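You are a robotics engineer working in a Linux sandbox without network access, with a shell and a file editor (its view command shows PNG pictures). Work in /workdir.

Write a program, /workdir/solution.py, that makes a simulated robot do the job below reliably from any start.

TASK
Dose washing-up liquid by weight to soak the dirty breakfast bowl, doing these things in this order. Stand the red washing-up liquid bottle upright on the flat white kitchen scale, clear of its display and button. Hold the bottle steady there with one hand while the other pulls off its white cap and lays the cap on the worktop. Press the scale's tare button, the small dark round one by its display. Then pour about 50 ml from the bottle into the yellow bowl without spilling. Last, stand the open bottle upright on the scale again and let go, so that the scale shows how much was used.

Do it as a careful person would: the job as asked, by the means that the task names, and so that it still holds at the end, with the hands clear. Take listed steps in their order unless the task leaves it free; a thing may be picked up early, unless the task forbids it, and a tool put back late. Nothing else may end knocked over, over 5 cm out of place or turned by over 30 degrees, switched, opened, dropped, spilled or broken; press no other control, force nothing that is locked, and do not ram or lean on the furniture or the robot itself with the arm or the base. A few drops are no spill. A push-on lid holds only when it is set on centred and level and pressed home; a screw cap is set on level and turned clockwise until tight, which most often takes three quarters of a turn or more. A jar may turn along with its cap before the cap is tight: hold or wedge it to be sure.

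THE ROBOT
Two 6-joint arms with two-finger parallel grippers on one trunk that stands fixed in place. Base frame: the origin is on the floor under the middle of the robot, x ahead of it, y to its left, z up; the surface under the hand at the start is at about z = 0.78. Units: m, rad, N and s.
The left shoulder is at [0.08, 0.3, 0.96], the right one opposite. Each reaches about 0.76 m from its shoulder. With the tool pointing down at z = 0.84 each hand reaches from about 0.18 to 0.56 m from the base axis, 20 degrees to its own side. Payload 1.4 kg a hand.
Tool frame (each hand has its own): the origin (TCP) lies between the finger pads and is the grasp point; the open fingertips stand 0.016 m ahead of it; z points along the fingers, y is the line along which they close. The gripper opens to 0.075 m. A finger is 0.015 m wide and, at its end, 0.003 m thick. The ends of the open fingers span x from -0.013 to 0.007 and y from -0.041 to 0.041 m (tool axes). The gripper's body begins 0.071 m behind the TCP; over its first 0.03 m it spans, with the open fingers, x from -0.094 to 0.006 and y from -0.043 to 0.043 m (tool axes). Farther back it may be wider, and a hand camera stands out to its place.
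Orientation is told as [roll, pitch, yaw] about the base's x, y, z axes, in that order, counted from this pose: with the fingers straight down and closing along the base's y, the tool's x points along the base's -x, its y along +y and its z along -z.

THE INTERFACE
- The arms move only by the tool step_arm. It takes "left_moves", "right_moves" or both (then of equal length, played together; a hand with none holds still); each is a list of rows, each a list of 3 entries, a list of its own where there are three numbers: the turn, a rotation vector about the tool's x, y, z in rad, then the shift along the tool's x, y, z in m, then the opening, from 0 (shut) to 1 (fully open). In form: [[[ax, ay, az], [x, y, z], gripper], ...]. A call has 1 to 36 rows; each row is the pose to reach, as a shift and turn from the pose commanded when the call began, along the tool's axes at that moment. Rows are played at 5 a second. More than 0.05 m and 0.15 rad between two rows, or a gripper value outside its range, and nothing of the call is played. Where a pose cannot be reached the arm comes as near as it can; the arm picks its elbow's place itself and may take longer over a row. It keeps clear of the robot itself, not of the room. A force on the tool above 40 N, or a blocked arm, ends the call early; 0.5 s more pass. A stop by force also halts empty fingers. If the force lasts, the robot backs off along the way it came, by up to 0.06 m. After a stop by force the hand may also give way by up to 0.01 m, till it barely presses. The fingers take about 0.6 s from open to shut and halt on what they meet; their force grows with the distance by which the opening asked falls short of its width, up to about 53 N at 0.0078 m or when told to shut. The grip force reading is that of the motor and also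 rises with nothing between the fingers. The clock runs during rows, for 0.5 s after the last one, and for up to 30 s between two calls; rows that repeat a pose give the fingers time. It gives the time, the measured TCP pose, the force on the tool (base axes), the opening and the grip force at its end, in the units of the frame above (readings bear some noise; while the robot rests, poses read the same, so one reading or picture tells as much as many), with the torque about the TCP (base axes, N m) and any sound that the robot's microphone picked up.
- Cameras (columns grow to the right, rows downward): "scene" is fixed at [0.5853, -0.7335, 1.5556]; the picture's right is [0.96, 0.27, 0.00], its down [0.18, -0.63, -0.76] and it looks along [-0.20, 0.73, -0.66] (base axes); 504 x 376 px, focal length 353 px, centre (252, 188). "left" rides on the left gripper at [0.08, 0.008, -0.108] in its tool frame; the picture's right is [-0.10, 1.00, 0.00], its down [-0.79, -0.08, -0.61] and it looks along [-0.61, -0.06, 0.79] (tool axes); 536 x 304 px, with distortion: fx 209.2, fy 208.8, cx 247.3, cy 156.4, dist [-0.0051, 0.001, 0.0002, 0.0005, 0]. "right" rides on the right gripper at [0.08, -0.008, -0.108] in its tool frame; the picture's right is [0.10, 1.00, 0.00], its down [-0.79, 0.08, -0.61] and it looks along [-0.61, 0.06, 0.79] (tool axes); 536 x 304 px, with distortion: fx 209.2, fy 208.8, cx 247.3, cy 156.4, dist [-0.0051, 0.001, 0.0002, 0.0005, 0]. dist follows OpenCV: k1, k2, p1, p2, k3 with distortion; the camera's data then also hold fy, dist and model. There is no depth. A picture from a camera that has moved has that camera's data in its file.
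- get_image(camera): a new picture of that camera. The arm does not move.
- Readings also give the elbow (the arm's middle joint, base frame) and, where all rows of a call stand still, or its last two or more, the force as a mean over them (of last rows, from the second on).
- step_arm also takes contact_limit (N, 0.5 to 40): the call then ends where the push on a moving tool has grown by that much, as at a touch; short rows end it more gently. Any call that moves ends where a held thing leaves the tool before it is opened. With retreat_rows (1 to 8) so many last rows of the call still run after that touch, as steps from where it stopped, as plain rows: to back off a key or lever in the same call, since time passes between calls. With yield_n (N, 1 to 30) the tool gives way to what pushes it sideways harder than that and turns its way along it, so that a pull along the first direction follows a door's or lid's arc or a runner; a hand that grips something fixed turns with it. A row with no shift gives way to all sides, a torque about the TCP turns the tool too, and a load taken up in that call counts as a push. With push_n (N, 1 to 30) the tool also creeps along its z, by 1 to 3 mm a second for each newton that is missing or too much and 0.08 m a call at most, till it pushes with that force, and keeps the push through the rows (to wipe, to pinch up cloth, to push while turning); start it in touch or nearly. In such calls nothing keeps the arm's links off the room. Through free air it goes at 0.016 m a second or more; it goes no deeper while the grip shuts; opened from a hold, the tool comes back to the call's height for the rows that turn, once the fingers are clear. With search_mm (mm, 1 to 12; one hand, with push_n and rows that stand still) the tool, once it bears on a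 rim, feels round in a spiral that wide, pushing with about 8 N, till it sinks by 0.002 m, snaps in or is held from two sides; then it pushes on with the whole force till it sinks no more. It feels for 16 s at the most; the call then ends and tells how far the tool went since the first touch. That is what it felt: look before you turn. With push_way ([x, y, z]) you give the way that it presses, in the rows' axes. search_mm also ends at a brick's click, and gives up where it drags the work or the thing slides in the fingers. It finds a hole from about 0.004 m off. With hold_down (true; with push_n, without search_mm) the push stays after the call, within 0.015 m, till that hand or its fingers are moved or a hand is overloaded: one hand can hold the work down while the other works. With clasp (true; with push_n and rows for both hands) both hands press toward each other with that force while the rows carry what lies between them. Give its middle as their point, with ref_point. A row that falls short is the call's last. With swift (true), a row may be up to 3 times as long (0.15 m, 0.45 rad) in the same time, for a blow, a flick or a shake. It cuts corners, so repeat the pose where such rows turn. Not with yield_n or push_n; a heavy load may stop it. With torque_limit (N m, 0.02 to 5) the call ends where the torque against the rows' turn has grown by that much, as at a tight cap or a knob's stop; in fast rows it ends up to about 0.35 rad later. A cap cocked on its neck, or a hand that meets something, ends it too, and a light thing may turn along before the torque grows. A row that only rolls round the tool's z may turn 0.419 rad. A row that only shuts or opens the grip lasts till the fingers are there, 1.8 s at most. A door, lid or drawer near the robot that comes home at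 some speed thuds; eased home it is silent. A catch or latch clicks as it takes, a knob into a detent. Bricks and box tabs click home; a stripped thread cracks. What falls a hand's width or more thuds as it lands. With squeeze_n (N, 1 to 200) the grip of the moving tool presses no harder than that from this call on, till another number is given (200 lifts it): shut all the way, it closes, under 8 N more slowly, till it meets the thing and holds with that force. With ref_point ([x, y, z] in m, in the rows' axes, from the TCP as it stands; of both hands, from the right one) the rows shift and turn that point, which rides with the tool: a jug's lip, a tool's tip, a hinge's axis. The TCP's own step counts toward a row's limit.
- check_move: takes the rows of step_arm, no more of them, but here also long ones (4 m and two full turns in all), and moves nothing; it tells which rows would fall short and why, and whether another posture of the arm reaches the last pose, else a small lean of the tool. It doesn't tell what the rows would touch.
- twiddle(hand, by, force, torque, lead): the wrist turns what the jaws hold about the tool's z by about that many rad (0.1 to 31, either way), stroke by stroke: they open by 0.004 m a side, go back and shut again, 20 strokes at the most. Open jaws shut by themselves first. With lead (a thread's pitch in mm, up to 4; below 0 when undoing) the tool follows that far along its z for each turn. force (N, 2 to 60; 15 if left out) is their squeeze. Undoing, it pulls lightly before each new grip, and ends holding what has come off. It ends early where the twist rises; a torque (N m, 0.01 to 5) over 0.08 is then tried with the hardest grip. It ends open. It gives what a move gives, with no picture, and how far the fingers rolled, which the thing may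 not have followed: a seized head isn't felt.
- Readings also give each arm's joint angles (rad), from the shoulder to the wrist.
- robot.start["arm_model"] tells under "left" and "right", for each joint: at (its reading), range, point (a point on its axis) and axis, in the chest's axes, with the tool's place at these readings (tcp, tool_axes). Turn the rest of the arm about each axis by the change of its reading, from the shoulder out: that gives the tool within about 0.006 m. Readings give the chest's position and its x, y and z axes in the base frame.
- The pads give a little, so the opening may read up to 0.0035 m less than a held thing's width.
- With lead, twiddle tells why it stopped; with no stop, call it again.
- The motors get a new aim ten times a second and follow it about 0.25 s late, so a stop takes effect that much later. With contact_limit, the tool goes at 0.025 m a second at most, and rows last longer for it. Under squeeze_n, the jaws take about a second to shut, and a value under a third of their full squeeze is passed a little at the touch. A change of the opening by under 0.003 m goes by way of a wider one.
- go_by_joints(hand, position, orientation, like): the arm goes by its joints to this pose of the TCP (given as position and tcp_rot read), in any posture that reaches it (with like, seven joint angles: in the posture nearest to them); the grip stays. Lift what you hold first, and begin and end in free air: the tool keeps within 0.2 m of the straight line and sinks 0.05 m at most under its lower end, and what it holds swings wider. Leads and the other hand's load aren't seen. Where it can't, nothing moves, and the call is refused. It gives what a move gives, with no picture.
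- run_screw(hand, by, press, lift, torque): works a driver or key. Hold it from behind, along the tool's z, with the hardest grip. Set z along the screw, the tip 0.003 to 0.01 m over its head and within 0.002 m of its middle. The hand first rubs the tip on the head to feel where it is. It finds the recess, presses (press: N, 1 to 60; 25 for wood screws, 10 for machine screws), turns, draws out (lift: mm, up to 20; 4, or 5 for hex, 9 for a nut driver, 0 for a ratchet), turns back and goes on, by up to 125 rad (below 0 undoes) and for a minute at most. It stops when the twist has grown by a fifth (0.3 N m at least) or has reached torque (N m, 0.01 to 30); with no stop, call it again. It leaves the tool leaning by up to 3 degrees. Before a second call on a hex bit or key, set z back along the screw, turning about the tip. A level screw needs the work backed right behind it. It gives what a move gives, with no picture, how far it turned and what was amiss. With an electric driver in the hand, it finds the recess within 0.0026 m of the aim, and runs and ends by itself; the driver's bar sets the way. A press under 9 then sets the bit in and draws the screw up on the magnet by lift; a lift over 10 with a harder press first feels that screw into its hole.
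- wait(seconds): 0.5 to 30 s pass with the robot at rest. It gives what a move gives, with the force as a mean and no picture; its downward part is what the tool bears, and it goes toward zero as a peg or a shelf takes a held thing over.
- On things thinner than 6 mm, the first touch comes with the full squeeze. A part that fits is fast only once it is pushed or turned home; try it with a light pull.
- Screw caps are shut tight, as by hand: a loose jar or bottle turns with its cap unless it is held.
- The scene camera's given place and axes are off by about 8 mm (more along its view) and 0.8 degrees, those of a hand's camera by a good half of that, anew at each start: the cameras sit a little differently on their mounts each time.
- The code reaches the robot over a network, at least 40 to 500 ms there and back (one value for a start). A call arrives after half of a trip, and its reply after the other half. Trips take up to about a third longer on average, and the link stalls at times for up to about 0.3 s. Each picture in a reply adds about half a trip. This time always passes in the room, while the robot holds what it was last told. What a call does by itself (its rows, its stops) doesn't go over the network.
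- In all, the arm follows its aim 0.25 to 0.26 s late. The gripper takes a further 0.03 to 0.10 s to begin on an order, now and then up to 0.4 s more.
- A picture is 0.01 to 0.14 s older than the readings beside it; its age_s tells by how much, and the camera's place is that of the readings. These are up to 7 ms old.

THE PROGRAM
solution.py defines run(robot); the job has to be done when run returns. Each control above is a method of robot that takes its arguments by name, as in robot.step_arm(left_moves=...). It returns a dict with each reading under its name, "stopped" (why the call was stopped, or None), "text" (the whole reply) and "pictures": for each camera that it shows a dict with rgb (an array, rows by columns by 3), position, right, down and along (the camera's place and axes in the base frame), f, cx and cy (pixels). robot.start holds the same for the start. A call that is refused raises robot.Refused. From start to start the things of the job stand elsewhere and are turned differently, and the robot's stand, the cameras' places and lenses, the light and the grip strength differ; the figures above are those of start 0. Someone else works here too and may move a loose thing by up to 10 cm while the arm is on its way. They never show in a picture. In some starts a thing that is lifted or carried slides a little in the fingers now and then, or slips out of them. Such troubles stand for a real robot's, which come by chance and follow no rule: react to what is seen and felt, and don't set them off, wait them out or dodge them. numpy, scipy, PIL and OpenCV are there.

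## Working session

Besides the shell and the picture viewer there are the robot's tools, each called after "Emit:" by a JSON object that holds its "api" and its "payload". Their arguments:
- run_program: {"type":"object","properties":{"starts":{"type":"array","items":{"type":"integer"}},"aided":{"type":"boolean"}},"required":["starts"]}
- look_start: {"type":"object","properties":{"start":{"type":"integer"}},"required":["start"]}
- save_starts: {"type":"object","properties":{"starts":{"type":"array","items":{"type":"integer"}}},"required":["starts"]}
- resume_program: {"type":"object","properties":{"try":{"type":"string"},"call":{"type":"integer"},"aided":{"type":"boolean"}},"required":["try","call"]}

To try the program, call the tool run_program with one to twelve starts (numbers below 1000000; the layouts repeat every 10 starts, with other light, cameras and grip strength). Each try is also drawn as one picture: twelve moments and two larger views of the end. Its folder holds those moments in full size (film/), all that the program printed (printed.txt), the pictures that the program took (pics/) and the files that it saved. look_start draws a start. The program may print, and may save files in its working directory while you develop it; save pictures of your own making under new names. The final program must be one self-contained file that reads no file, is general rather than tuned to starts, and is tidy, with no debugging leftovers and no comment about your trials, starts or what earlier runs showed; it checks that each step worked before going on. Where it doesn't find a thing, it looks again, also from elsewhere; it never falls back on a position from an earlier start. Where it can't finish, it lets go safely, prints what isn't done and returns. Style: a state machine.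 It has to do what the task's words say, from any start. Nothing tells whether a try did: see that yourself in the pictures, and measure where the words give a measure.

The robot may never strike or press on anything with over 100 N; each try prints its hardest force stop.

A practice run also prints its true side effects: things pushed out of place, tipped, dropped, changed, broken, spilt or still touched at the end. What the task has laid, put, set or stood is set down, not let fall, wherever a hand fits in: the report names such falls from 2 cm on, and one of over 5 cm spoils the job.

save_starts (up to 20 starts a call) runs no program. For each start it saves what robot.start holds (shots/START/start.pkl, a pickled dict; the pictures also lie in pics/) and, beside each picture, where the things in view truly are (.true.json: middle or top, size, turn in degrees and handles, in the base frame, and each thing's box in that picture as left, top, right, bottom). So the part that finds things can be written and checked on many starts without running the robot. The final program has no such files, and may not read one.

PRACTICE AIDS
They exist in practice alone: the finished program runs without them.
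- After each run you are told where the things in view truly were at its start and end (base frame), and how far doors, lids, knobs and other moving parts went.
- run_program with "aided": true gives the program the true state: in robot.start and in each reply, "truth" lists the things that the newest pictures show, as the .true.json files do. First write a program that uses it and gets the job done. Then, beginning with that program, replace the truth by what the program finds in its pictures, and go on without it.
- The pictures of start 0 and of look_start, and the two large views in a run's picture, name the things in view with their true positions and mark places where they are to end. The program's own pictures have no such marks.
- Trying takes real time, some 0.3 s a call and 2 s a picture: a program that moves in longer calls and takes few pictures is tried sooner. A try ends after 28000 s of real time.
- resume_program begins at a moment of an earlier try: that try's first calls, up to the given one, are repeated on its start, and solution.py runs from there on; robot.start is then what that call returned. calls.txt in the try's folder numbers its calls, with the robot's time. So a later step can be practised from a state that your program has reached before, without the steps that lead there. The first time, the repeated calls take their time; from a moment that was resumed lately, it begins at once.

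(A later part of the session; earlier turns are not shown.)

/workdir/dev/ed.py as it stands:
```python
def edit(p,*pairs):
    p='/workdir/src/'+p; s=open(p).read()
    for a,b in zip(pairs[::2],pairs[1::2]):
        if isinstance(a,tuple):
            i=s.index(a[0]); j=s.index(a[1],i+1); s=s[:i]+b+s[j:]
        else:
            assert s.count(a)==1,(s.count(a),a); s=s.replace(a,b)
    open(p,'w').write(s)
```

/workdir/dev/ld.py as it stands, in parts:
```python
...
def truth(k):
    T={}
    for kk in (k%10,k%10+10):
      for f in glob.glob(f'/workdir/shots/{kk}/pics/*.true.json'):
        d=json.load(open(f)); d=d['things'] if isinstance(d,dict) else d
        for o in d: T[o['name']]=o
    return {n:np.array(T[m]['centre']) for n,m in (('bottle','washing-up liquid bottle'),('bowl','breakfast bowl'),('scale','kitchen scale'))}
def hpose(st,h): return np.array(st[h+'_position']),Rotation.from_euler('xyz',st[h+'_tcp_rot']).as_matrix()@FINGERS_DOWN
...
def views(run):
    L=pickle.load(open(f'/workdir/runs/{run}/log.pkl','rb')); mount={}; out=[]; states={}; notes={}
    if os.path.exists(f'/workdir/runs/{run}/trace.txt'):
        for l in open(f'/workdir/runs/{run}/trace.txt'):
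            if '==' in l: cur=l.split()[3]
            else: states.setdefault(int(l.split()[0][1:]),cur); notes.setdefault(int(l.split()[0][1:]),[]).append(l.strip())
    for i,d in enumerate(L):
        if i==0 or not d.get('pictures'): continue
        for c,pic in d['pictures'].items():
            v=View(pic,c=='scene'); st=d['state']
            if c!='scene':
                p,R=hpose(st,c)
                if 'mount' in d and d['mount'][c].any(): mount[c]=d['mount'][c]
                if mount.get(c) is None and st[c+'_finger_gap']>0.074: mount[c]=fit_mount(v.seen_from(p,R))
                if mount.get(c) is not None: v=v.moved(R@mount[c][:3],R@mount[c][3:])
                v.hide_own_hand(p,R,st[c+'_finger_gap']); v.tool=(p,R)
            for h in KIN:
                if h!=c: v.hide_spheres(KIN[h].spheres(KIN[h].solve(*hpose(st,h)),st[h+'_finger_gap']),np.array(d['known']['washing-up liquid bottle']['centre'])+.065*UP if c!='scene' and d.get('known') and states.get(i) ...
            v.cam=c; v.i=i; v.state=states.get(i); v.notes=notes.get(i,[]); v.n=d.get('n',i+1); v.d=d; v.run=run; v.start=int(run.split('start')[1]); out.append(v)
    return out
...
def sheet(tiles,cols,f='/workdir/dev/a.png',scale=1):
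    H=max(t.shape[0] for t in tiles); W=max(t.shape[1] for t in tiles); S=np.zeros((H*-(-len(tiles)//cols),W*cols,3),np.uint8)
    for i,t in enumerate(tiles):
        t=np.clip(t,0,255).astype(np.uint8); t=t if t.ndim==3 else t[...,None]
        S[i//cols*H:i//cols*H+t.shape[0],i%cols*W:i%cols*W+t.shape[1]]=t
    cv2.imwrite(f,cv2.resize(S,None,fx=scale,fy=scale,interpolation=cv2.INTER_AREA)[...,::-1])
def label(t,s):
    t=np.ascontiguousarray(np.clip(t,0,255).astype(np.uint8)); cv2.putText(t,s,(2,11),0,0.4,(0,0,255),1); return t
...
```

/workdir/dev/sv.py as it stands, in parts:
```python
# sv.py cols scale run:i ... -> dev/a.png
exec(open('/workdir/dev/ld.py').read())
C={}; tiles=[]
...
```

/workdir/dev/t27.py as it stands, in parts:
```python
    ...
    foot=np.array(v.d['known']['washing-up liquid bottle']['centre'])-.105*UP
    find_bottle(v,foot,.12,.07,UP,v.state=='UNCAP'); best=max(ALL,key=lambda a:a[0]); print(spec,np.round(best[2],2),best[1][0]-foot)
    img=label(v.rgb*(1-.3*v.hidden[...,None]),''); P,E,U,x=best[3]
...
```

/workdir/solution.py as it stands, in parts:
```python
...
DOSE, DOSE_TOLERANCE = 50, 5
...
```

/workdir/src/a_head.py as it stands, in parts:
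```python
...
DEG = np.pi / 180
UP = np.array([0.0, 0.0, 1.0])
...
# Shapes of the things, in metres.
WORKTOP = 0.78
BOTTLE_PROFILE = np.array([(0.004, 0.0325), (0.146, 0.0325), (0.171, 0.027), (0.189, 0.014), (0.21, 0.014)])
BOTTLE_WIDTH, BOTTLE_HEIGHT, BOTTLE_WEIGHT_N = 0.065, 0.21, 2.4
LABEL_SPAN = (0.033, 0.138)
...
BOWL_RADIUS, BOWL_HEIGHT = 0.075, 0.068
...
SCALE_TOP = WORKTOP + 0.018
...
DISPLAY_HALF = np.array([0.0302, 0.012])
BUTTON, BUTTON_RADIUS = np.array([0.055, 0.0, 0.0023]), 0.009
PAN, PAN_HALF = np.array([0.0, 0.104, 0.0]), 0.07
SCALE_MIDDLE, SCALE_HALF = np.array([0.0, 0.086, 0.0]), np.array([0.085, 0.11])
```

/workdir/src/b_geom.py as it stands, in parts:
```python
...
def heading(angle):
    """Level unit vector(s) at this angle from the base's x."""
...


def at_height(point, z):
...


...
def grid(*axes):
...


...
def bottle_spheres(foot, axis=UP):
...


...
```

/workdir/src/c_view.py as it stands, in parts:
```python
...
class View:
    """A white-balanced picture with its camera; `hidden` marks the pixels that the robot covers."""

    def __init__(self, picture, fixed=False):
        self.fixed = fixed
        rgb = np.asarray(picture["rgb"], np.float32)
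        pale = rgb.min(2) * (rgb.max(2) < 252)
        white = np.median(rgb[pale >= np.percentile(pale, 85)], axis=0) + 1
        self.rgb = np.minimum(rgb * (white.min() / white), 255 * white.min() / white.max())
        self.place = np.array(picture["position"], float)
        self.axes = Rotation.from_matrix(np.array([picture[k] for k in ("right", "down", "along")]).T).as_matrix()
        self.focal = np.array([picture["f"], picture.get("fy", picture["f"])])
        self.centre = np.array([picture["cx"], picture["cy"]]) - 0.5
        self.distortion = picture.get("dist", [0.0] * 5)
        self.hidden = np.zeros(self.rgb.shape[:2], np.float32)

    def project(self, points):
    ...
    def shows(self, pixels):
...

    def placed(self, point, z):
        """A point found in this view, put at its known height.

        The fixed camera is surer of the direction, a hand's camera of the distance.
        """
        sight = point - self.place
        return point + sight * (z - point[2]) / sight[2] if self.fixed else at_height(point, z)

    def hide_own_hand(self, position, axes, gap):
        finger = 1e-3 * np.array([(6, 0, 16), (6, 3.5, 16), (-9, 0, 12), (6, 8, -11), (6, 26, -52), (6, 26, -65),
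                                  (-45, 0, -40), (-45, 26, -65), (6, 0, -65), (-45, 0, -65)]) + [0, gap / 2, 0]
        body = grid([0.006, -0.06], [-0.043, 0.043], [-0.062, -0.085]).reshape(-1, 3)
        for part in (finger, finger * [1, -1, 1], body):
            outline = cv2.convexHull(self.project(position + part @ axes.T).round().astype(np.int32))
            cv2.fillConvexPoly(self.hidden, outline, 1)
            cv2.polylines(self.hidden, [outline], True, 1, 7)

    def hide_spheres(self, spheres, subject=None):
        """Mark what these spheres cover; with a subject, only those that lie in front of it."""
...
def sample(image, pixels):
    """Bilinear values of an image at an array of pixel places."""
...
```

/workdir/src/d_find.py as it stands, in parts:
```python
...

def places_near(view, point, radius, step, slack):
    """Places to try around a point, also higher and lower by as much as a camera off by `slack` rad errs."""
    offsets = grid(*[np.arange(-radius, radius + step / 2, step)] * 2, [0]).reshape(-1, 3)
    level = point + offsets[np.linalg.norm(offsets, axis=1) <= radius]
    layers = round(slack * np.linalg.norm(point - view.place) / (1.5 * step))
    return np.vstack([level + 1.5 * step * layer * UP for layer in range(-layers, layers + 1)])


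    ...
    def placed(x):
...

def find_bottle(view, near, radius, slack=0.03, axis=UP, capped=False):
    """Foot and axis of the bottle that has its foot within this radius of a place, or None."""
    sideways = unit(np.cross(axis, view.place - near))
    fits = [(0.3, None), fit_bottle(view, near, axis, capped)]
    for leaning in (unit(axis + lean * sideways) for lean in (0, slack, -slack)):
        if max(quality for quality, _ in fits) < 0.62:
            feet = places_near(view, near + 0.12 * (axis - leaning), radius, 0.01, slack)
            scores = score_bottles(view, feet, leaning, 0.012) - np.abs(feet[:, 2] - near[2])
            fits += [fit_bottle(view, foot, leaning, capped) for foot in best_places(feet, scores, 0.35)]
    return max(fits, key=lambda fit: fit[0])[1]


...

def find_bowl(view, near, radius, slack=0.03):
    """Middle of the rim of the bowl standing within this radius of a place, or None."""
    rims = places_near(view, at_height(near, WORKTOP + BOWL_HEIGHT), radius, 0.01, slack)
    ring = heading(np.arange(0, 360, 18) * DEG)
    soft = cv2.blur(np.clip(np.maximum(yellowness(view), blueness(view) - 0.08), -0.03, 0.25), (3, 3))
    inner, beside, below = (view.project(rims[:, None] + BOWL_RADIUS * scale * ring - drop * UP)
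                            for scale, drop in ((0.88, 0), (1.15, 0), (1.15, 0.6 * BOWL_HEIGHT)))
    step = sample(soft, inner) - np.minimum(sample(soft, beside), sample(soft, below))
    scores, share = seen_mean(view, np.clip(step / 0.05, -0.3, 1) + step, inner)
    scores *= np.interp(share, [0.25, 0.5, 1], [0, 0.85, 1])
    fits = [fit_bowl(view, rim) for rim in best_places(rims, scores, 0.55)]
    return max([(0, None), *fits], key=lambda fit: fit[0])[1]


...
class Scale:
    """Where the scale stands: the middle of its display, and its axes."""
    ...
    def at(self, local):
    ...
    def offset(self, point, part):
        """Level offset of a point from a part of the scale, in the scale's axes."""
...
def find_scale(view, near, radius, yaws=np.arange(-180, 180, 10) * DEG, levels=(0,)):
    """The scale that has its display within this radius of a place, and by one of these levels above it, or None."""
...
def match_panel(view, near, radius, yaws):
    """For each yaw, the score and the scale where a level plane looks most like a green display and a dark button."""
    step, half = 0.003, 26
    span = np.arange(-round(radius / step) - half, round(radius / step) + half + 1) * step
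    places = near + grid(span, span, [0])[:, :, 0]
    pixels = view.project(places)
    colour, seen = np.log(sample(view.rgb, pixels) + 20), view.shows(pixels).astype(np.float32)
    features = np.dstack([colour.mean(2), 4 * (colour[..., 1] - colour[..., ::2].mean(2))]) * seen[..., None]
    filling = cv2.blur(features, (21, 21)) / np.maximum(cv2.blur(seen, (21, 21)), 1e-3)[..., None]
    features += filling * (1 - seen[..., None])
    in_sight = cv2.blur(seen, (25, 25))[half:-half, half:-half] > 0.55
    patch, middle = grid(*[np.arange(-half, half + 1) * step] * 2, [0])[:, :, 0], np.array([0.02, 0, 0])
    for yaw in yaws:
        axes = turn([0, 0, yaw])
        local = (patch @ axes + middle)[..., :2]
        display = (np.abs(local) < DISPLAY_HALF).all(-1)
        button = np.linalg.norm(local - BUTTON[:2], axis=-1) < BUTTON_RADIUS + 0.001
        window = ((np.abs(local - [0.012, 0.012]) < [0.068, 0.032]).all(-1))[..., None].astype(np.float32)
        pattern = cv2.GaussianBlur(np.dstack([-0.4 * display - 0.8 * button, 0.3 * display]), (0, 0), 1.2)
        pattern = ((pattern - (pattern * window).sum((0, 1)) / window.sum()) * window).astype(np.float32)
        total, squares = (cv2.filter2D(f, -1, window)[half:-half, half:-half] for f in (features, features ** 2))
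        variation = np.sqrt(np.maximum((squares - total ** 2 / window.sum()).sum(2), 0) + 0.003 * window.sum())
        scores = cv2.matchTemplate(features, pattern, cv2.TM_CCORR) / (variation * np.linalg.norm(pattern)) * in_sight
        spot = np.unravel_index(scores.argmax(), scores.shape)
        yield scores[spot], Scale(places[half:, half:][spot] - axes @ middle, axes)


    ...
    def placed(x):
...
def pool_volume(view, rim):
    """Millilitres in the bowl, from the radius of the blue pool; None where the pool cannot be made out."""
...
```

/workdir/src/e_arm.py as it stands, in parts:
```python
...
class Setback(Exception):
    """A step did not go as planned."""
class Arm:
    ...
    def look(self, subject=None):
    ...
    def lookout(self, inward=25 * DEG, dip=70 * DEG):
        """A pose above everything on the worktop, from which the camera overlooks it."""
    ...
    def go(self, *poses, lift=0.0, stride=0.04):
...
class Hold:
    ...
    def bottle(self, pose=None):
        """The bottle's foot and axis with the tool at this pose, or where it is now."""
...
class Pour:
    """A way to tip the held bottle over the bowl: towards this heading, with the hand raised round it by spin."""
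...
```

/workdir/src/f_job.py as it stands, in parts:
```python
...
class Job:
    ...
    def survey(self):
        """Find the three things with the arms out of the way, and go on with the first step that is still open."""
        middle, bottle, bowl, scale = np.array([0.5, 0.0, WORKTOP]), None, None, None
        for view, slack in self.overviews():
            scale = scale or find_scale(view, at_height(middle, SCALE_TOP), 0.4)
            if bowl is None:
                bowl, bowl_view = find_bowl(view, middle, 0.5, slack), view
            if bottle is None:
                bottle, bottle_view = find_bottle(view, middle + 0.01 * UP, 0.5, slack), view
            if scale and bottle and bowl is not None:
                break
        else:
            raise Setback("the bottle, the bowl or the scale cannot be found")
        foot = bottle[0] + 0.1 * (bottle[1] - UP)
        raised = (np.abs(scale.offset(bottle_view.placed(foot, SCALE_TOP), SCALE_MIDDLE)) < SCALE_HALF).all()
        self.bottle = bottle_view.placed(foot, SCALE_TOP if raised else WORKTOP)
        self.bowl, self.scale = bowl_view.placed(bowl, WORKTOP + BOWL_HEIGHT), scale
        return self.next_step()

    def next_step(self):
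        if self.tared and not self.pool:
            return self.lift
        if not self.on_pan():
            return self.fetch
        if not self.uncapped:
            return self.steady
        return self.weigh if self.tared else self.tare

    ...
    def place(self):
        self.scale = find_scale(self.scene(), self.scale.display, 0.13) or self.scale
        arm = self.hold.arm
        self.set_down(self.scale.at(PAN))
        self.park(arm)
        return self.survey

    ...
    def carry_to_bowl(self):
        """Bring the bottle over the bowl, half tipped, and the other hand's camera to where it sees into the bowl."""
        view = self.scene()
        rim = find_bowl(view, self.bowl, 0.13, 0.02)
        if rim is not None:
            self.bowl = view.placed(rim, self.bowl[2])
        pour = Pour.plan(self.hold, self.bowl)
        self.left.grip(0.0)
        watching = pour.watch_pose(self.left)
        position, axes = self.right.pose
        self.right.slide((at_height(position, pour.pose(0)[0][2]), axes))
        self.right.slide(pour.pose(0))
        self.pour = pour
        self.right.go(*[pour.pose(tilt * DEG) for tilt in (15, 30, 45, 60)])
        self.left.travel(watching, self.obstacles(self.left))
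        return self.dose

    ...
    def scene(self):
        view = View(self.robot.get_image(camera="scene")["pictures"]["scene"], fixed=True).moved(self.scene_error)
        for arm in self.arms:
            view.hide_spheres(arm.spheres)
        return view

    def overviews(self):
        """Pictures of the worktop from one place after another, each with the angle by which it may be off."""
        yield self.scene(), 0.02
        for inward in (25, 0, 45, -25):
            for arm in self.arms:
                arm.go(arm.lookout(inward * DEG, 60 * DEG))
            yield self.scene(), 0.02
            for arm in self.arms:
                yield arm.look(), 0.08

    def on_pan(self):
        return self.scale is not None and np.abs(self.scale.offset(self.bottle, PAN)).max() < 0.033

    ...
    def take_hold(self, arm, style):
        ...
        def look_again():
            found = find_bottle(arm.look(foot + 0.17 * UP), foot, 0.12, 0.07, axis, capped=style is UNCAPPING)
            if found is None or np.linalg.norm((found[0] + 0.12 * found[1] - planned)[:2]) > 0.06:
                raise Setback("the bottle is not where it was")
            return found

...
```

View /workdir/dev/a.png

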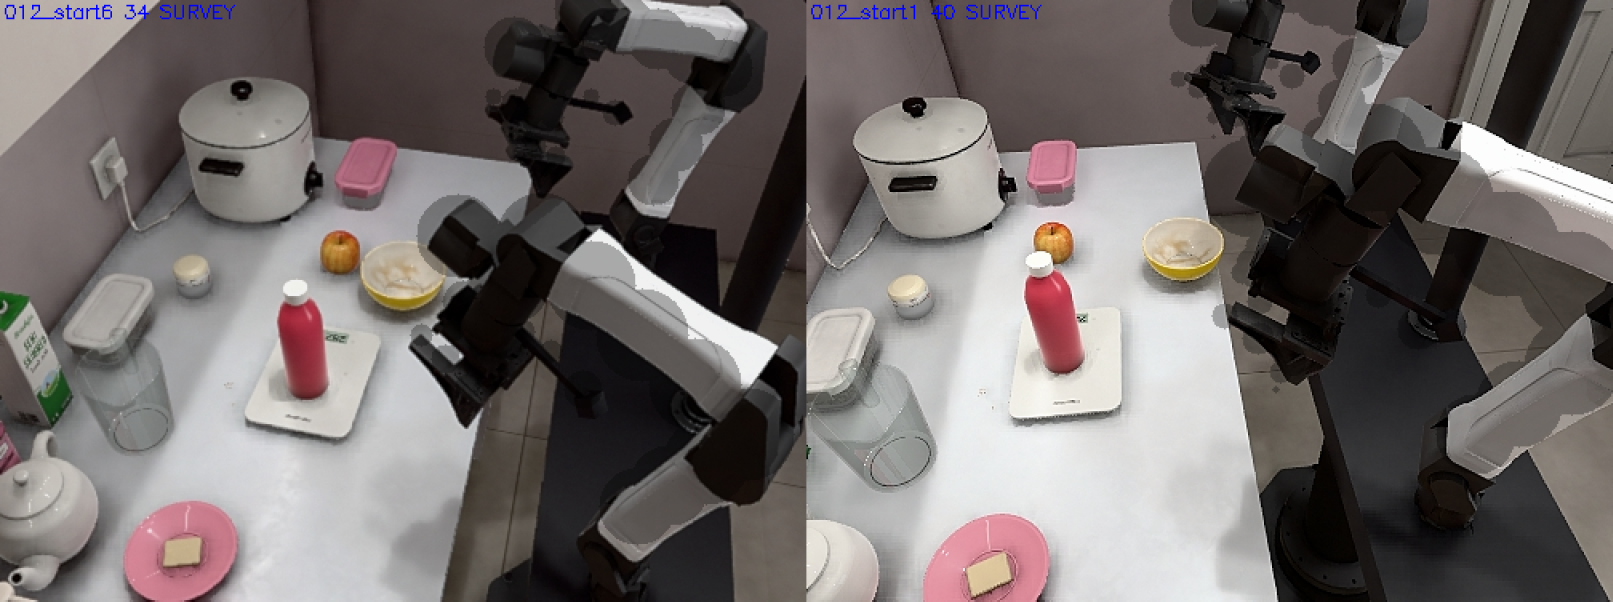

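```bash
cd /workdir && python3 - <<'E'
exec(open('/workdir/dev/ed.py').read())
edit('d_find.py',
"    features = np.dstack([colour.mean(2), 4 * (colour[..., 1] - colour[..., ::2].mean(2))]) * seen[..., None]\n",
'''    green = np.clip(colour[..., 1] - colour[..., ::2].max(2), -0.02, 0.1)
    features = np.dstack([colour.mean(2), 5 * green]) * seen[..., None]
''')
E
cat > dev/t29.py <<'E'
exec(open('/workdir/dev/ld.py').read())
runs=[os.path.basename(r) for g in sys.argv[1:] for r in sorted(glob.glob('/workdir/runs/'+g))]
def stats(v,s):
    g=grid(*[np.linspace(-.85,.85,9)]*2,[0]).reshape(-1,3); out=[]
    for P in (g*np.r_[DISPLAY_HALF,0],PAN+g*PAN_HALF):
        px=v.project(s.at(P)); c=np.log(sample(v.rgb,px)+20)[v.shows(px)]
        if not len(c): return 'hid'
        out.append(c)
    d,b=out; return 'g %.3f gmax %.3f dark %.2f spread %.2f n %d'%((d[:,1]-d[:,::2].mean(1)).mean()-np.median(b[:,1]-b[:,::2].mean(1)),(d[:,1]-d[:,::2].max(1)).mean(),d.mean()-np.median(b),np.subtract(*np.percentile(b.mean(1),[80,20])),len(b))
for run in runs:
  seen=[]
  for v in [v for v in views(run) if v.cam=='scene' and v.state in(None,'SURVEY')]:
    B=np.array(v.d['known']['washing-up liquid bottle']['centre']) if v.d.get('known') else truth(v.start)['bottle']
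    if any(np.linalg.norm(B-s)<.1 for s in seen) or (run>'011' and B[2]<.89): continue
    seen.append(B); b=find_bottle(v,np.array([.5,0,.79]),.5,.02); v.hide_spheres(bottle_spheres(*b)+[0,0,0,.004]); T=truth(v.start)['scale']+[0,-.086,.009]
    M=sorted(match_panel(v,np.array([.5,0,.798]),.4,np.arange(-180,180,10)*DEG),key=lambda m:-m[0])
    t=[m for m in M if np.linalg.norm(m[1].display-T)<.035][:1]; f=[m for m in M if np.linalg.norm(m[1].display-T)>.09][:1]
    print(run,v.i,*['TRUE %.2f %s'%(m[0],stats(v,m[1])) for m in t],'|',*['false %.2f %s'%(m[0],stats(v,m[1])) for m in f])
E
python3 dev/t29.py '010*' '012*'
```

```text
010_start0 7 TRUE 0.67 g 0.055 gmax 0.043 dark -0.23 spread 0.00 n 81 | false 0.60 g 0.081 gmax -0.149 dark -1.42 spread 0.20 n 81
010_start1 7 TRUE 0.76 g 0.069 gmax 0.063 dark -0.51 spread 0.02 n 81 | false 0.57 g -0.007 gmax -0.005 dark -0.43 spread 0.01 n 81
010_start11 7 TRUE 0.71 g 0.063 gmax 0.060 dark -0.43 spread 0.01 n 81 | false 0.59 g 0.072 gmax -0.165 dark -1.49 spread 0.33 n 81
010_start2 7 TRUE 0.82 g 0.067 gmax 0.062 dark -0.37 spread 0.01 n 81 | false 0.63 g -0.144 gmax -0.247 dark -0.81 spread 0.02 n 81
010_start3 7 TRUE 0.78 g 0.043 gmax 0.038 dark -0.19 spread 0.01 n 81 | false 0.62 g -0.067 gmax -0.117 dark -1.11 spread 0.25 n 81
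010_start5 7 TRUE 0.70 g 0.040 gmax 0.039 dark -0.24 spread 0.01 n 81 | false 0.61 g -0.158 gmax -0.257 dark -0.89 spread 0.02 n 81
010_start6 7 TRUE 0.86 g 0.061 gmax 0.058 dark -0.39 spread 0.06 n 81 | false 0.64 g 0.608 gmax 0.596 dark -0.88 spread 0.18 n 81
010_start7 7 TRUE 0.77 g 0.053 gmax 0.046 dark -0.17 spread 0.00 n 81 | false 0.58 g -0.006 gmax -0.076 dark -0.90 spread 0.38 n 81
010_start8 7 TRUE 0.80 g 0.057 gmax 0.053 dark -0.35 spread 0.01 n 81 | false 0.67 g -0.004 gmax -0.005 dark -0.50 spread 0.15 n 81
010_start9 7 TRUE 0.81 g 0.043 gmax 0.040 dark -0.24 spread 0.02 n 81 | false 0.60 g -0.143 gmax -0.240 dark -0.71 spread 0.01 n 81
012_start0 33 TRUE 0.73 g 0.049 gmax 0.040 dark -0.31 spread 0.01 n 60 | false 0.60 g 0.077 gmax -0.145 dark -1.42 spread 0.20 n 81
012_start1 40 | false 0.59 g 0.007 gmax -0.007 dark -0.45 spread 0.03 n 81
012_start2 32 TRUE 0.83 g 0.061 gmax 0.056 dark -0.33 spread 0.18 n 57 | false 0.60 g -0.128 gmax -0.222 dark -0.76 spread 0.01 n 76
012_start3 33 TRUE 0.83 g 0.043 gmax 0.040 dark -0.27 spread 0.19 n 57 | false 0.63 g -0.067 gmax -0.120 dark -1.11 spread 0.25 n 81
012_start5 30 TRUE 0.78 g 0.064 gmax 0.059 dark -0.46 spread 0.20 n 56 | false 0.56 g -0.104 gmax -0.755 dark -1.09 spread 0.25 n 81
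012_start6 34 TRUE 0.59 g 0.038 gmax 0.024 dark -0.24 spread 0.15 n 73 | false 0.64 g 0.617 gmax 0.603 dark -0.88 spread 0.18 n 81
```

```bash
cd /workdir && python3 - <<'E'
exec(open('/workdir/dev/ed.py').read())
edit('d_find.py',
'''    green = np.clip(colour[..., 1] - colour[..., ::2].max(2), -0.02, 0.1)
    features = np.dstack([colour.mean(2), 5 * green]) * seen[..., None]
''','''    green = (colour[..., 1] - colour[..., ::2].max(2)) * seen
    features = np.dstack([colour.mean(2) * seen, 5 * np.clip(green, -0.02, 0.1)])
''',
"    in_sight = cv2.blur(seen, (25, 25))[half:-half, half:-half] > 0.55\n","",
'''    step, half = 0.003, 26
''','''    def summed(image, mask):
        return cv2.filter2D(image, -1, mask.astype(np.float32))[half:-half, half:-half]

    step, half = 0.003, 26
''',
("        window = ((np.abs(local","        spot = np.unravel"),'''        window = (np.abs(local - [0.012, 0.012]) < [0.068, 0.032]).all(-1)
        pattern = cv2.GaussianBlur(np.dstack([-0.4 * display - 0.8 * button, 0.3 * display]), (0, 0), 1.2)
        pattern = ((pattern - pattern[window].mean(0)) * window[..., None]).astype(np.float32)
        variance = (summed(features ** 2, window) - summed(features, window) ** 2 / window.sum()).sum(2)
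        scores = cv2.matchTemplate(features, pattern, cv2.TM_CCORR)
        scores /= np.sqrt(np.maximum(variance, 0) + 0.003 * window.sum()) * np.linalg.norm(pattern)
        tint = summed(green, display) / display.sum()
        scores *= (0.018 < tint) & (tint < 0.2) & (summed(seen, button) > 0.7 * button.sum())
''')
edit('c_view.py',
"        self.fixed = fixed\n","        self.fixed, self.slack = fixed, 0.02 if fixed else 0.07\n",
'''"""A white-balanced picture with its camera; `hidden` marks the pixels that the robot covers."""''','''"""A white-balanced picture with its camera, which may be off by `slack` rad.  `hidden` marks covered pixels."""''',
('    def placed(self, point, z):','    def hide_own_hand'),'''    def placed(self, point, z, known=None):
        """A distant point found in this view, put at its known height.

        The fixed camera is surest of the direction.  A hand's camera only confirms a known place that lies near.
        """
        sight = point - self.place
        if self.fixed:
            return point + sight * (z - point[2]) / sight[2]
        return known if known is not None and np.linalg.norm(point - known) < 0.09 else at_height(point, z)

''')
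edit('d_find.py',
('def places_near(','    offsets = grid'),'''def places_near(view, point, radius, step=0.01):
    """Places to try around a point, also higher and lower by as much as the camera may err."""
''',"layers = round(slack *","layers = round(view.slack *",
"def find_bottle(view, near, radius, slack=0.03, axis=UP, capped=False):","def find_bottle(view, near, radius, axis=UP, capped=False):",
"for lean in (0, slack, -slack))","for lean in (0, view.slack, -view.slack))",
"(axis - leaning), radius, 0.01, slack)","(axis - leaning), radius)",
"def find_bowl(view, near, radius, slack=0.03):","def find_bowl(view, near, radius):",
"BOWL_HEIGHT), radius, 0.01, slack)","BOWL_HEIGHT), radius)")
edit('a_head.py',"WORKTOP = 0.78\n","WORKTOP = 0.78\nWORKSPACE, WORKSPACE_RADIUS = np.array([0.5, 0.0, WORKTOP]), 0.5\n")
edit('f_job.py',
("        middle, bottle, bowl, scale = np.array","    def next_step"),'''        missing = [self.seek_bottle, self.seek_bowl, self.seek_scale]
        for view in self.overviews():
            missing = [seek for seek in missing if not seek(view)]
            if not missing:
                return self.next_step()
        raise Setback("the bottle, the bowl or the scale cannot be found")

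''',
"        self.scale = find_scale(self.scene(), self.scale.display, 0.13) or self.scale\n","        self.seek_scale(self.scene())\n",
("        view = self.scene()\n        rim = find_bowl","        pour = Pour.plan"),"        self.seek_bowl(self.scene())\n",
'''            view.hide_spheres(arm.spheres)
        return view
''','''            view.hide_spheres(arm.spheres)
        if self.hold:
            view.hide_spheres(bottle_spheres(*self.hold.bottle()))
        return view
''',
('''        """Pictures of the worktop from one place''','    def on_pan'),'''        """Pictures of the worktop from one place after another."""
        yield self.scene()
        for inward in (25, 0, 45, -25):
            for arm in self.arms:
                arm.go(arm.lookout(inward * DEG, 60 * DEG))
            yield self.scene()
            for arm in self.arms:
                yield arm.look()

    def seek_bottle(self, view):
        found = find_bottle(view, WORKSPACE + 0.01 * UP, WORKSPACE_RADIUS)
        if found:
            view.hide_spheres(bottle_spheres(*found))
            foot = found[0] + 0.1 * (found[1] - UP)
            raised = self.scale and (np.abs(self.scale.offset(view.placed(foot, SCALE_TOP), SCALE_MIDDLE)) < SCALE_HALF).all()
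            self.bottle = view.placed(foot, SCALE_TOP if raised else WORKTOP, self.bottle)
        return found is not None

    def seek_bowl(self, view):
        rim = find_bowl(view, WORKSPACE, WORKSPACE_RADIUS) if self.bowl is None else find_bowl(view, self.bowl, 0.18)
        if rim is not None:
            self.bowl = view.placed(rim, WORKTOP + BOWL_HEIGHT, self.bowl)
        return rim is not None

    def seek_scale(self, view):
        """Where the bottle or an arm hides the button of a scale already found, it is taken to stand as it did."""
        known = self.scale and self.scale.display
        scale = find_scale(view, known, 0.18) if self.scale else find_scale(view, at_height(WORKSPACE, SCALE_TOP), 0.4)
        if scale:
            self.scale = Scale(view.placed(scale.display, SCALE_TOP, known), scale.axes)
            return True
        around_button = BUTTON + 0.015 * heading(np.arange(0, 360, 60) * DEG)
        return self.scale is not None and not view.shows(view.project(self.scale.at(around_button))).all()

''',
"foot, 0.12, 0.07, axis, capped","foot, 0.12, axis, capped")
E
sed -i 's/,\.5,\.02)/,.5)/g; s/,\.12,\.07,UP/,.12,UP/' dev/t2[3-9].py; python3 dev/t29.py '010*' '012*' | sed 's/ g [^|]*//g' | tr '\n' ';'; echo; for k in 0 2 3 5; do echo "== $k"; grep -E "DIP|pool_volume|read_display" runs/012_start$k/trace.txt | awk '/DIP/{printf "[%s] ",$4} /pool_v/{printf "%s %s=%s(%s %s %s) ",$1,$2,$4,$6,$7,$8} /read_d/{printf "\n%s",$0}'; echo; done
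```

```text
010_start0 7 TRUE 0.67| false 0.18;010_start1 7 TRUE 0.76|;010_start11 7 TRUE 0.71|;010_start2 7 TRUE 0.82|;010_start3 7 TRUE 0.78| false 0.53;010_start5 7 TRUE 0.70| false 0.25;010_start6 7 TRUE 0.86| false 0.51;010_start7 7 TRUE 0.77| false 0.39;010_start8 7 TRUE 0.80|;010_start9 7 TRUE 0.81| false 0.00;012_start0 33 TRUE 0.73|;012_start1 40 | false 0.50;012_start2 32 TRUE 0.83|;012_start3 33 TRUE 0.83| false 0.53;012_start5 30 TRUE 0.78|;012_start6 34 TRUE 0.57| false 0.51;
== 0

#98 t=138   read_display 0 q 0.8660 9 0.8800 6 0.8980 0 (0.7s)
#100 t=141   read_display 0 q 0.8930 9 0.9050 6 0.9220 0 (0.8s)#119 t=175=0.0(  ) [78.0] #122 t=180=0.0(  ) [80.5] #124 t=184=0.0(  ) [83.0] #126 t=187=0.0(  ) [85.5] #128 t=191=0.0(  ) [88.0] #130 t=194=0.0(  ) [90.5] #132 t=198=0.0(  ) [93.0] #134 t=201=3.0(0.0136 0 0) [94.5] #136 t=205=8.3(0.0249 0 0) [95.89] #138 t=208=16.0(0.0344 0.0350 47) [96.93] #141 t=216=25.3(0.0374 0.0386 42) [97.71] #144 t=223=35.5(0.0404 0.0419 45) [97.74] #147 t=230=35.6(0.0404 0.0419 45) [99.24] #150 t=238=53.9(0.0444 0.0464 41) 
#173 t=281   read_display -64 q 0.8240 -84 0.8390 -54 0.8510 -64 (0.8s)
#176 t=284   read_display -64 q 0.8510 -84 0.8670 -54 0.8770 -64 (0.8s)
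== 2

#92 t=112   read_display 0 q 0.9010 9 0.9110 6 0.9270 0 (0.8s)
#94 t=114   read_display 0 q 0.9130 9 0.9230 6 0.9360 0 (0.8s)#115 t=146=0.0(  ) [78.0] #118 t=150=0.0(  ) [80.5] #120 t=153=0.0(  ) [83.0] #122 t=156=0.0(  ) [85.5] #124 t=159=0.0(  ) [88.0] #126 t=162=0.0(  ) [90.5] #128 t=165=0.0(  ) [93.0] #130 t=168=4.8(0.0193 0 0) [94.46] #132 t=171=15.1(0.0316 0.0339 48) [95.09] #135 t=178=16.9(0.0355 0.0354 60) [96.59] #138 t=184=25.1(0.0385 0.0386 60) [97.54] #141 t=191=37.2(0.0423 0.0423 60) [97.11] #144 t=197=37.0(0.0423 0.0422 60) [98.57] #147 t=204=58.9(0.0462 0.0475 60) 
#170 t=241   read_display -59 q 0.8570 -58 0.8630 -69 0.8890 -59 (0.8s)
#172 t=243   read_display -59 q 0.8680 -69 0.8690 -58 0.8950 -59 (0.8s)
== 3

#136 t=206   read_display 0 q 0.8920 9 0.9050 6 0.9210 0 (0.8s)
#138 t=208   read_display 0 q 0.9110 9 0.9220 6 0.9370 0 (0.8s)#159 t=246=0.0(  ) [78.0] #162 t=251=0.0(  ) [80.5] #164 t=255=0.0(  ) [83.0] #166 t=258=0.0(  ) [85.5] #168 t=262=0.0(  ) [88.0] #170 t=266=0.0(  ) [90.5] #172 t=269=0.0(  ) [93.0] #174 t=273=3.9(0.0176 0 0) [94.5] #176 t=276=14.7(0.0302 0.0334 56) [95.05] #178 t=280=15.5(0.0342 0.0344 60) [96.55] #181 t=288=24.0(0.0379 0.0382 60) [97.46] #184 t=295=24.0(0.0379 0.0382 60) [98.96] #187 t=303=45.9(0.0441 0.0445 54) [97.46] #190 t=310=46.2(0.0441 0.0446 53) [98.22] #193 t=318=46.0(0.0440 0.0445 52) [99.05] #196 t=325=46.1(0.0441 0.0445 53) [99.84] #199 t=333=46.3(0.0441 0.0446 52) [100.61] #202 t=340=77.0(0.0472 0.0507 44) 
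#225 t=384   read_display -82 q 0.8320 -83 0.8500 -62 0.8630 -82 (0.7s)
#227 t=386   read_display -82 q 0.8460 -52 0.8650 -62 0.8750 -82 (0.7s)
== 5

#93 t=120   read_display 0 q 0.8960 9 0.9050 6 0.9250 0 (0.8s)
#95 t=122   read_display 0 q 0.9160 9 0.9260 6 0.9380 0 (0.8s)#116 t=156=0.0(  ) [78.0] #119 t=161=0.0(  ) [80.5] #121 t=164=0.0(  ) [83.0] #123 t=167=0.0(  ) [85.5] #125 t=170=0.0(  ) [88.0] #127 t=173=0.0(  ) [90.5] #129 t=176=0.0(  ) [93.0] #131 t=180=0.0(  ) [95.5] #133 t=183=7.6(0.0237 0 0) [96.55] #135 t=186=14.7(0.0331 0.0333 58) [97.66] #137 t=189=18.2(0.0359 0.0359 60) [99.16] #140 t=196=34.6(0.0416 0.0416 59) [98.38] #143 t=203=34.4(0.0416 0.0416 59) [99.88] #146 t=210=34.2(0.0416 0.0416 60) [101.38] #149 t=216=64.6(0.0458 0.0487 59) 
#212 t=307   read_display -70 q 0.8810 -79 0.8830 -76 0.9030 -70 (0.8s)
#214 t=310   read_display -70 q 0.8740 -79 0.8780 -76 0.8930 -70 (0.8s)
```

```bash
cd /workdir && python3 - <<'E'
exec(open('/workdir/dev/ld.py').read())
V=[v for v in views('012_start3') if v.state=='DOSE']
print(V[-1].d['known']['washing-up liquid bottle'],V[-1].d['known']['breakfast bowl'])
for v in V[5:]: print(v.i,v.d['known']['washing-up liquid bottle']['tilt'],np.round(v.d['state']['right_joint angles'],3),v.d['state']['right_contact_force'],v.d['state']['right_wrist_torque'])
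T=[]
for v in V[6:]:
    c=v.project(np.array(v.d['known']['breakfast bowl']['centre'])).astype(int); x=np.clip(c[0]-130,0,276); T.append(label(v.rgb[:,x:x+260],str(v.i)))
sheet(T,6)
E
cat dev/e7.py | tail -25
```

```text
{'name': 'washing-up liquid bottle', 'centre': [0.413, -0.347, 0.951], 'size': [0.066, 0.064, 0.21], 'yaw': -4.0, 'tilt': 94, 'foot_top_z': [0.9, 1.002]} {'name': 'breakfast bowl', 'centre': [0.424, -0.259, 0.814], 'size': [0.15, 0.148, 0.068], 'yaw': -176.0, 'tilt': 0, 'foot_top_z': [0.78, 0.848]}
170 80 [ 0.194 -0.173  0.     2.585 -0.15   2.005 -1.23 ] [1.9, 0.8, -1.2] [0.04, 0.02, -0.01]
172 83 [ 0.208 -0.164  0.     2.578 -0.138  2.042 -1.255] [1.9, 1.5, -2.4] [0.0, 0.03, -0.02]
174 86 [ 0.218 -0.162  0.     2.566 -0.127  2.079 -1.288] [2.6, 1.2, -1.4] [0.0, 0.03, -0.03]
176 87 [ 0.232 -0.155  0.     2.557 -0.12   2.105 -1.299] [2.3, 1.4, -3.1] [0.0, 0.02, -0.01]
178 88 [ 0.236 -0.155  0.     2.553 -0.113  2.119 -1.304] [2.7, 1.6, -0.6] [-0.02, 0.05, 0.01]
181 90 [ 0.244 -0.154  0.     2.552 -0.115  2.14  -1.319] [2.3, 1.1, -1.3] [-0.04, 0.1, 0.03]
184 91 [ 0.248 -0.15   0.     2.552 -0.122  2.154 -1.328] [1.3, 1.1, -2.4] [-0.01, 0.03, 0.02]
187 92 [ 0.258 -0.147  0.     2.539 -0.11   2.18  -1.344] [2.0, 1.8, -2.0] [-0.04, 0.0, -0.02]
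190 91 [ 0.25  -0.148  0.     2.553 -0.124  2.157 -1.328] [2.6, 1.6, -1.3] [-0.09, 0.02, 0.02]
193 91 [ 0.251 -0.152  0.     2.545 -0.112  2.162 -1.335] [3.0, 2.8, -1.9] [-0.06, 0.03, 0.02]
196 92 [ 0.257 -0.15   0.     2.543 -0.11   2.18  -1.342] [2.8, 1.4, -1.6] [-0.07, 0.07, -0.05]
199 93 [ 0.264 -0.148  0.     2.541 -0.106  2.19  -1.353] [2.7, 1.4, -2.2] [-0.07, 0.04, 0.0]
202 94 [ 0.272 -0.145  0.     2.532 -0.105  2.21  -1.353] [2.6, 1.7, -1.5] [-0.02, 0.05, -0.05]
def main(b,robot):
    b.restore('007_start14',114); dip=D(14); hh=0.105
    C=b.T('breakfast bowl'); C[2]=0.8; psi=b.bearing('right',C)+D(75)
    PP=lambda th: pour_pose(C+UP*np.interp(th,[0,45,60,80,90],[.29,.235,.18,.12,.10]),psi,D(35),D(th),dip,hh)[:2]
    def lk():
        b.look('left','pour'); print('   look',b.ncall)
    b.go('right',*PP(80),w=0.1); b.go('right',*PP(87),w=0.06); b.tb(); lk()
    lip=C+UP*0.10; p0,Ra=b.cmd['right']; ax=hdg(psi+np.pi/2)
    def at(th): A=rv(ax*D(th-87)); return lip+A@(p0-lip),A@Ra
    for th,n in ((90,3),(91,3),(92,3),(93,3),(94,3),(94,3),(94.5,1),(95,1),(95,1),(95.5,1),(96,0),(96,0),(96.5,0),(97,0),(97,1),(97.5,1),(98,1)):
        b.play({'right':[at(th-4),at(th-2),at(th-0.7),at(th)]+[at(th)]*n+[at(th-3),at(th-6)]+[at(th-6)]*3}); print('dip',th,n,end=''); lk()
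    b.go('right',*PP(60),w=0.08); lk()
    for th in (30,0): b.jgo('right',*PP(th),F=2.3)
    S=b.T('kitchen scale pan','top'); yaw=b.bearing('right',S); R=aim(yaw,dip); p=S+hh*UP
    b.jgo('right',p+0.07*UP,R,F=2.3,v=0.02); b.settle('right',p+0.025*UP,R,0,tol=0.003); b.tb()
    for i in range(9):
        z=b.pose('right')[0][2]; b.shift('right',-0.006*UP); b.tb()
        if i>1 and z-b.pose('right')[0][2]<0.002: break
    lk(); b.grip('right',1); b.tb(); lk(); b.shift('right',-0.1*hdg(yaw)+0.01*UP); b.tb(); lk(); b.look('right')
```

View /workdir/dev/a.png

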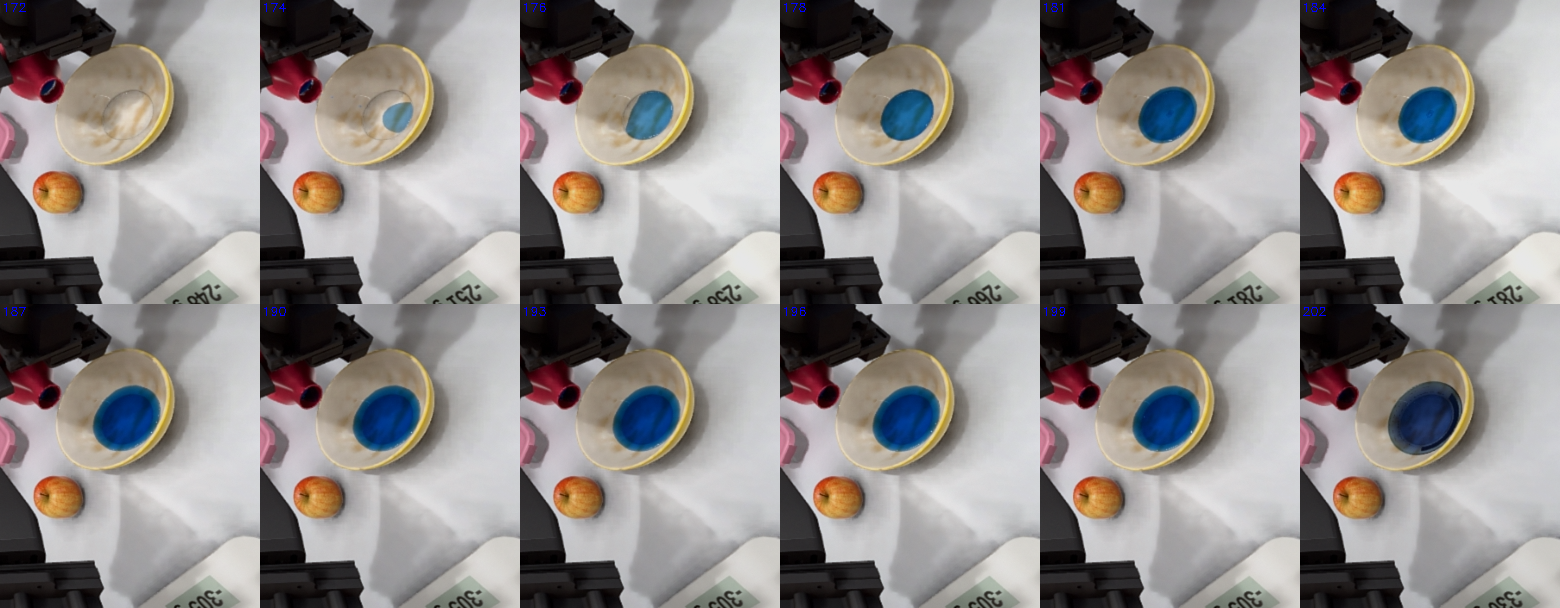

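```bash
cd /workdir && cp solution.py dev/sol012.py && sed -n '197,203p' runs/012_start3/calls.txt | cut -c1-100; cat >> solution.py <<'E'

class Replay:
    def __init__(s,r,run,n):
        s.L=pickle.load(open(f'/workdir/runs/{run}/log.pkl','rb')); s.r=r; s.n=n; s.i=0; s.start=s.L[0]; s.Refused=r.Refused
    def __getattr__(s,name):
        def f(**kw):
            global DOSE
            s.i+=1
            if s.i>=s.n: DOSE=40
            return s.L[s.i] if s.i<=s.n else getattr(s.r,name)(**kw)
        return f
_run2=run
def run(robot): _run2(Replay(robot,'012_start3',199))
E
```

```text
197 328.8 s step_arm
198 332.6 s wait
199 332.9 s get_image
200 336.2 s step_arm
201 340.1 s wait
202 340.4 s get_image
203 342.7 s step_arm
```

Emit:
{"api": "resume_program", "payload": {"try": "012_start3", "call": 199, "aided": true}}

```text
start 3: the program ran to its end; ended at 407 s after 26 calls; force stops 0; side effects: none; picture: runs/013_start3/film.png
truly, at the start (base frame, m): washing-up liquid bottle middle [0.45, 0.284, 0.885], turned -15.0 degrees; kitchen scale pan top [0.54, 0.028, 0.798], turned 0.0 degrees; kitchen scale tare button middle [0.595, -0.076, 0.799], slid to -0.0 (shut 0.0, open 0.002); breakfast bowl middle [0.424, -0.259, 0.814], turned -176.0 degrees; washing-up liquid cap middle [0.45, 0.284, 0.985], turned -15.0 degrees; apple middle [0.58, -0.27, 0.813], turned -90.0 degrees; lid middle [0.595, -0.51, 0.839], turned -90.0 degrees; food box middle [0.595, -0.51, 0.81], turned -90.0 degrees; rice cooker heat dial middle [0.683, -0.45, 0.832], turned to 210.0 degrees (shut 210.0, open 0.0); tea bag middle [0.62, 0.345, 0.791]; saucer middle [0.62, 0.345, 0.79], turned -90.0 degrees; kitchen scale middle [0.54, 0.01, 0.789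], turned 0.0 degrees; teaspoon middle [0.6, 0.455, 0.787], turned 6.0 degrees; plastic cup middle [0.59, 0.53, 0.83], turned -90.0 degrees; rice cooker middle [0.813, -0.45, 0.875], turned -90.0 degrees
truly, at the end (base frame, m): washing-up liquid bottle middle [0.548, 0.031, 0.903], turned -16.0 degrees; kitchen scale pan top [0.54, 0.028, 0.798], turned 0.0 degrees; kitchen scale tare button middle [0.595, -0.076, 0.799], slid to -0.0 (shut 0.0, open 0.002); breakfast bowl middle [0.424, -0.259, 0.814], turned -176.0 degrees; washing-up liquid cap middle [0.385, -0.001, 0.789], turned -47.0 degrees; apple middle [0.58, -0.27, 0.813], turned -90.0 degrees
truly, parts that move: kitchen scale tare button slides from 0 (shut) to 2 (open) mm: -0 at the start, -0 to 0.9 on the way, -0 at the end; rice cooker heat dial turns from 210 (shut) to 0 (open) degrees: 210 at the start, 210 to 210 on the way, 210 at the end; syrup pump slides from 0 (shut) to 14 (open) mm: -0 at the start, -0 to -0 on the way, -0 at the end; dial turns from 0 (shut) to 355 (open) degrees: 0 at the start, 0 to 0 on the way, 0 at the end; crockery cupboard door turns from 0 (shut) to 90 (open) degrees: 0 at the start, 0 to 0 on the way, 0 at the end
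Setback in uncap: the right hand missed its grip
Done: the scale shows that 58 g were used.
```

```bash
cd /workdir && grep read_d runs/013_start3/trace.txt | tail -2; ls runs/013_start3/pics | tail -4; python3 - <<'E'
exec(open('/workdir/dev/ld.py').read())
V=views('013_start3'); T=[label(v.rgb,str(v.i)) for v in V if v.i>=199]
sheet(T,3)
E
```

```text
#222 t=400   read_display -58 q 0.8630 -68 0.8730 -56 0.8870 -58 (0.7s)
#224 t=402   read_display -58 q 0.8770 -55 0.8920 -56 0.9020 -58 (0.7s)
260_right.json
260_right.png
262_right.json
262_right.png
```

View /workdir/dev/a.png

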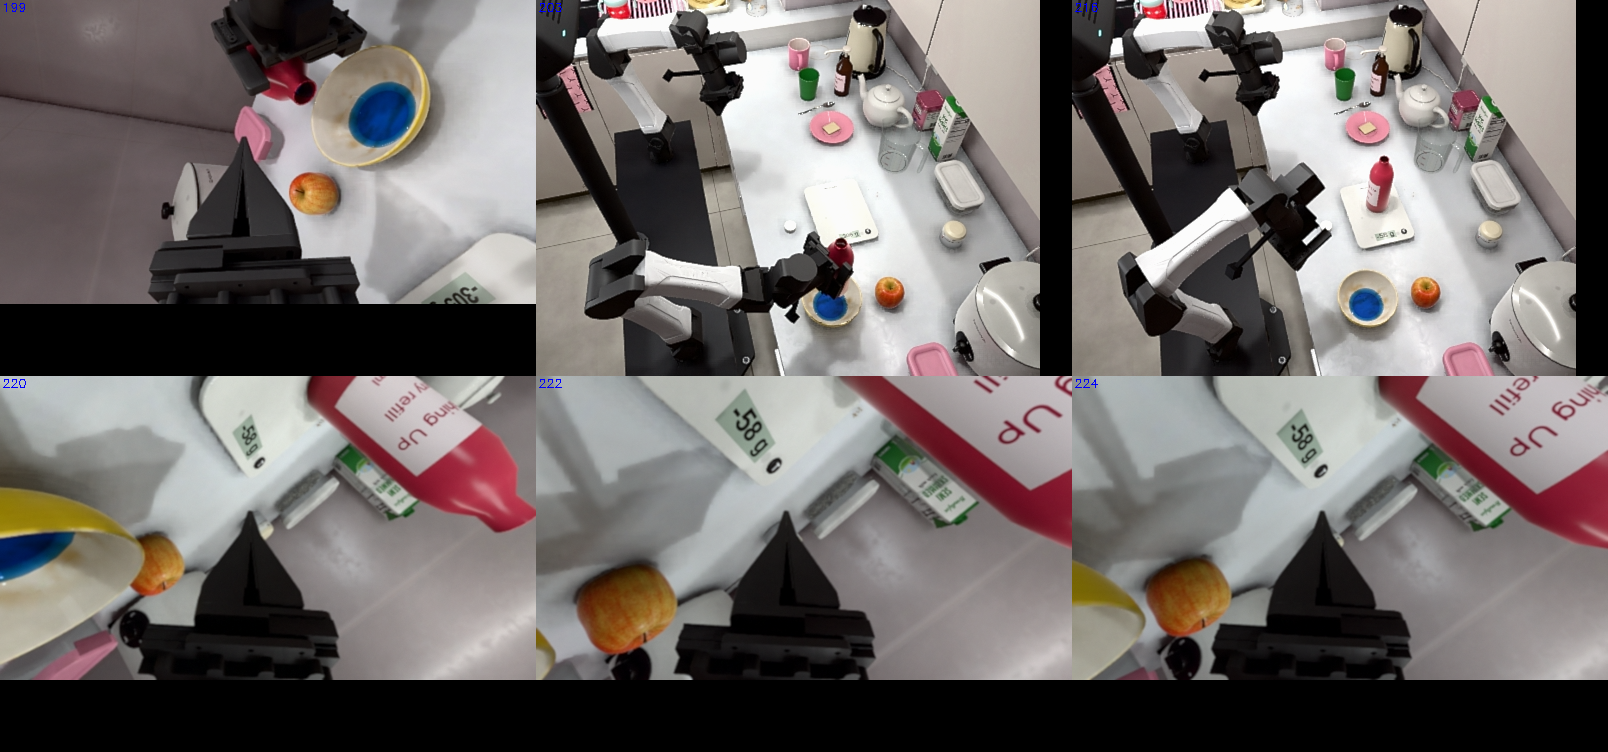

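```bash
cd /workdir
python3 - <<'E'
exec(open('/workdir/dev/ld.py').read())
T=[]
G={'009_start14':dict(zip(range(121,153,2),(4,9,18,30,39,44,51,56,62,66,70,75,80,87,94,101))),'008_start14':{152:24,154:42,156:57,160:57},'012_start0':{150:64},'012_start2':{147:59},'012_start5':{149:70},'012_start3':{187:57}}
for run in G:
  for v in views(run):
    n=v.i if run>'011' else v.n
    if n not in G[run] or v.cam!='left': continue
    C=truth(v.start)['bowl']; rim=find_bowl(v,C,.1); p=pool_volume(v,rim); print(run[:3],G[run][n],np.round(pool_volume.q[:2],4),end='; ')
    P=rim-.052*UP+grid(*[np.arange(-.07,.07,.0007)]*2,[0])[:,:,0]; T.append(label(sample(v.rgb,v.project(P)),f'{run} {G[run][n]}g'))
sheet(T,8)
E
```

```text
009 4 [0.0184 0.    ]; 009 9 [0.0256 0.    ]; 009 18 [0.0354 0.0352]; 009 30 [0.039 0.039]; 009 39 [0.0411 0.0412]; 009 44 [0.0427 0.0427]; 009 51 [0.0432 0.043 ]; 009 56 [0.0432 0.0429]; 009 62 [0.0465 0.0467]; 009 66 [0.0456 0.049 ]; 009 70 [0.0497 0.0507]; 009 75 [0.0503 0.0515]; 009 80 [0.051 0.052]; 009 87 [0.0516 0.053 ]; 009 94 [0.0523 0.0538]; 009 101 [0.0528 0.0547]; 008 24 [0.0404 0.0359]; 008 42 [0.0422 0.0421]; 008 57 [0.0451 0.0453]; 008 57 [0.044  0.0472]; 012 64 [0.0449 0.0458]; 012 59 [0.0462 0.0475]; 012 70 [0.0462 0.049 ]; 012 57 [0.0453 0.0454]; 
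```

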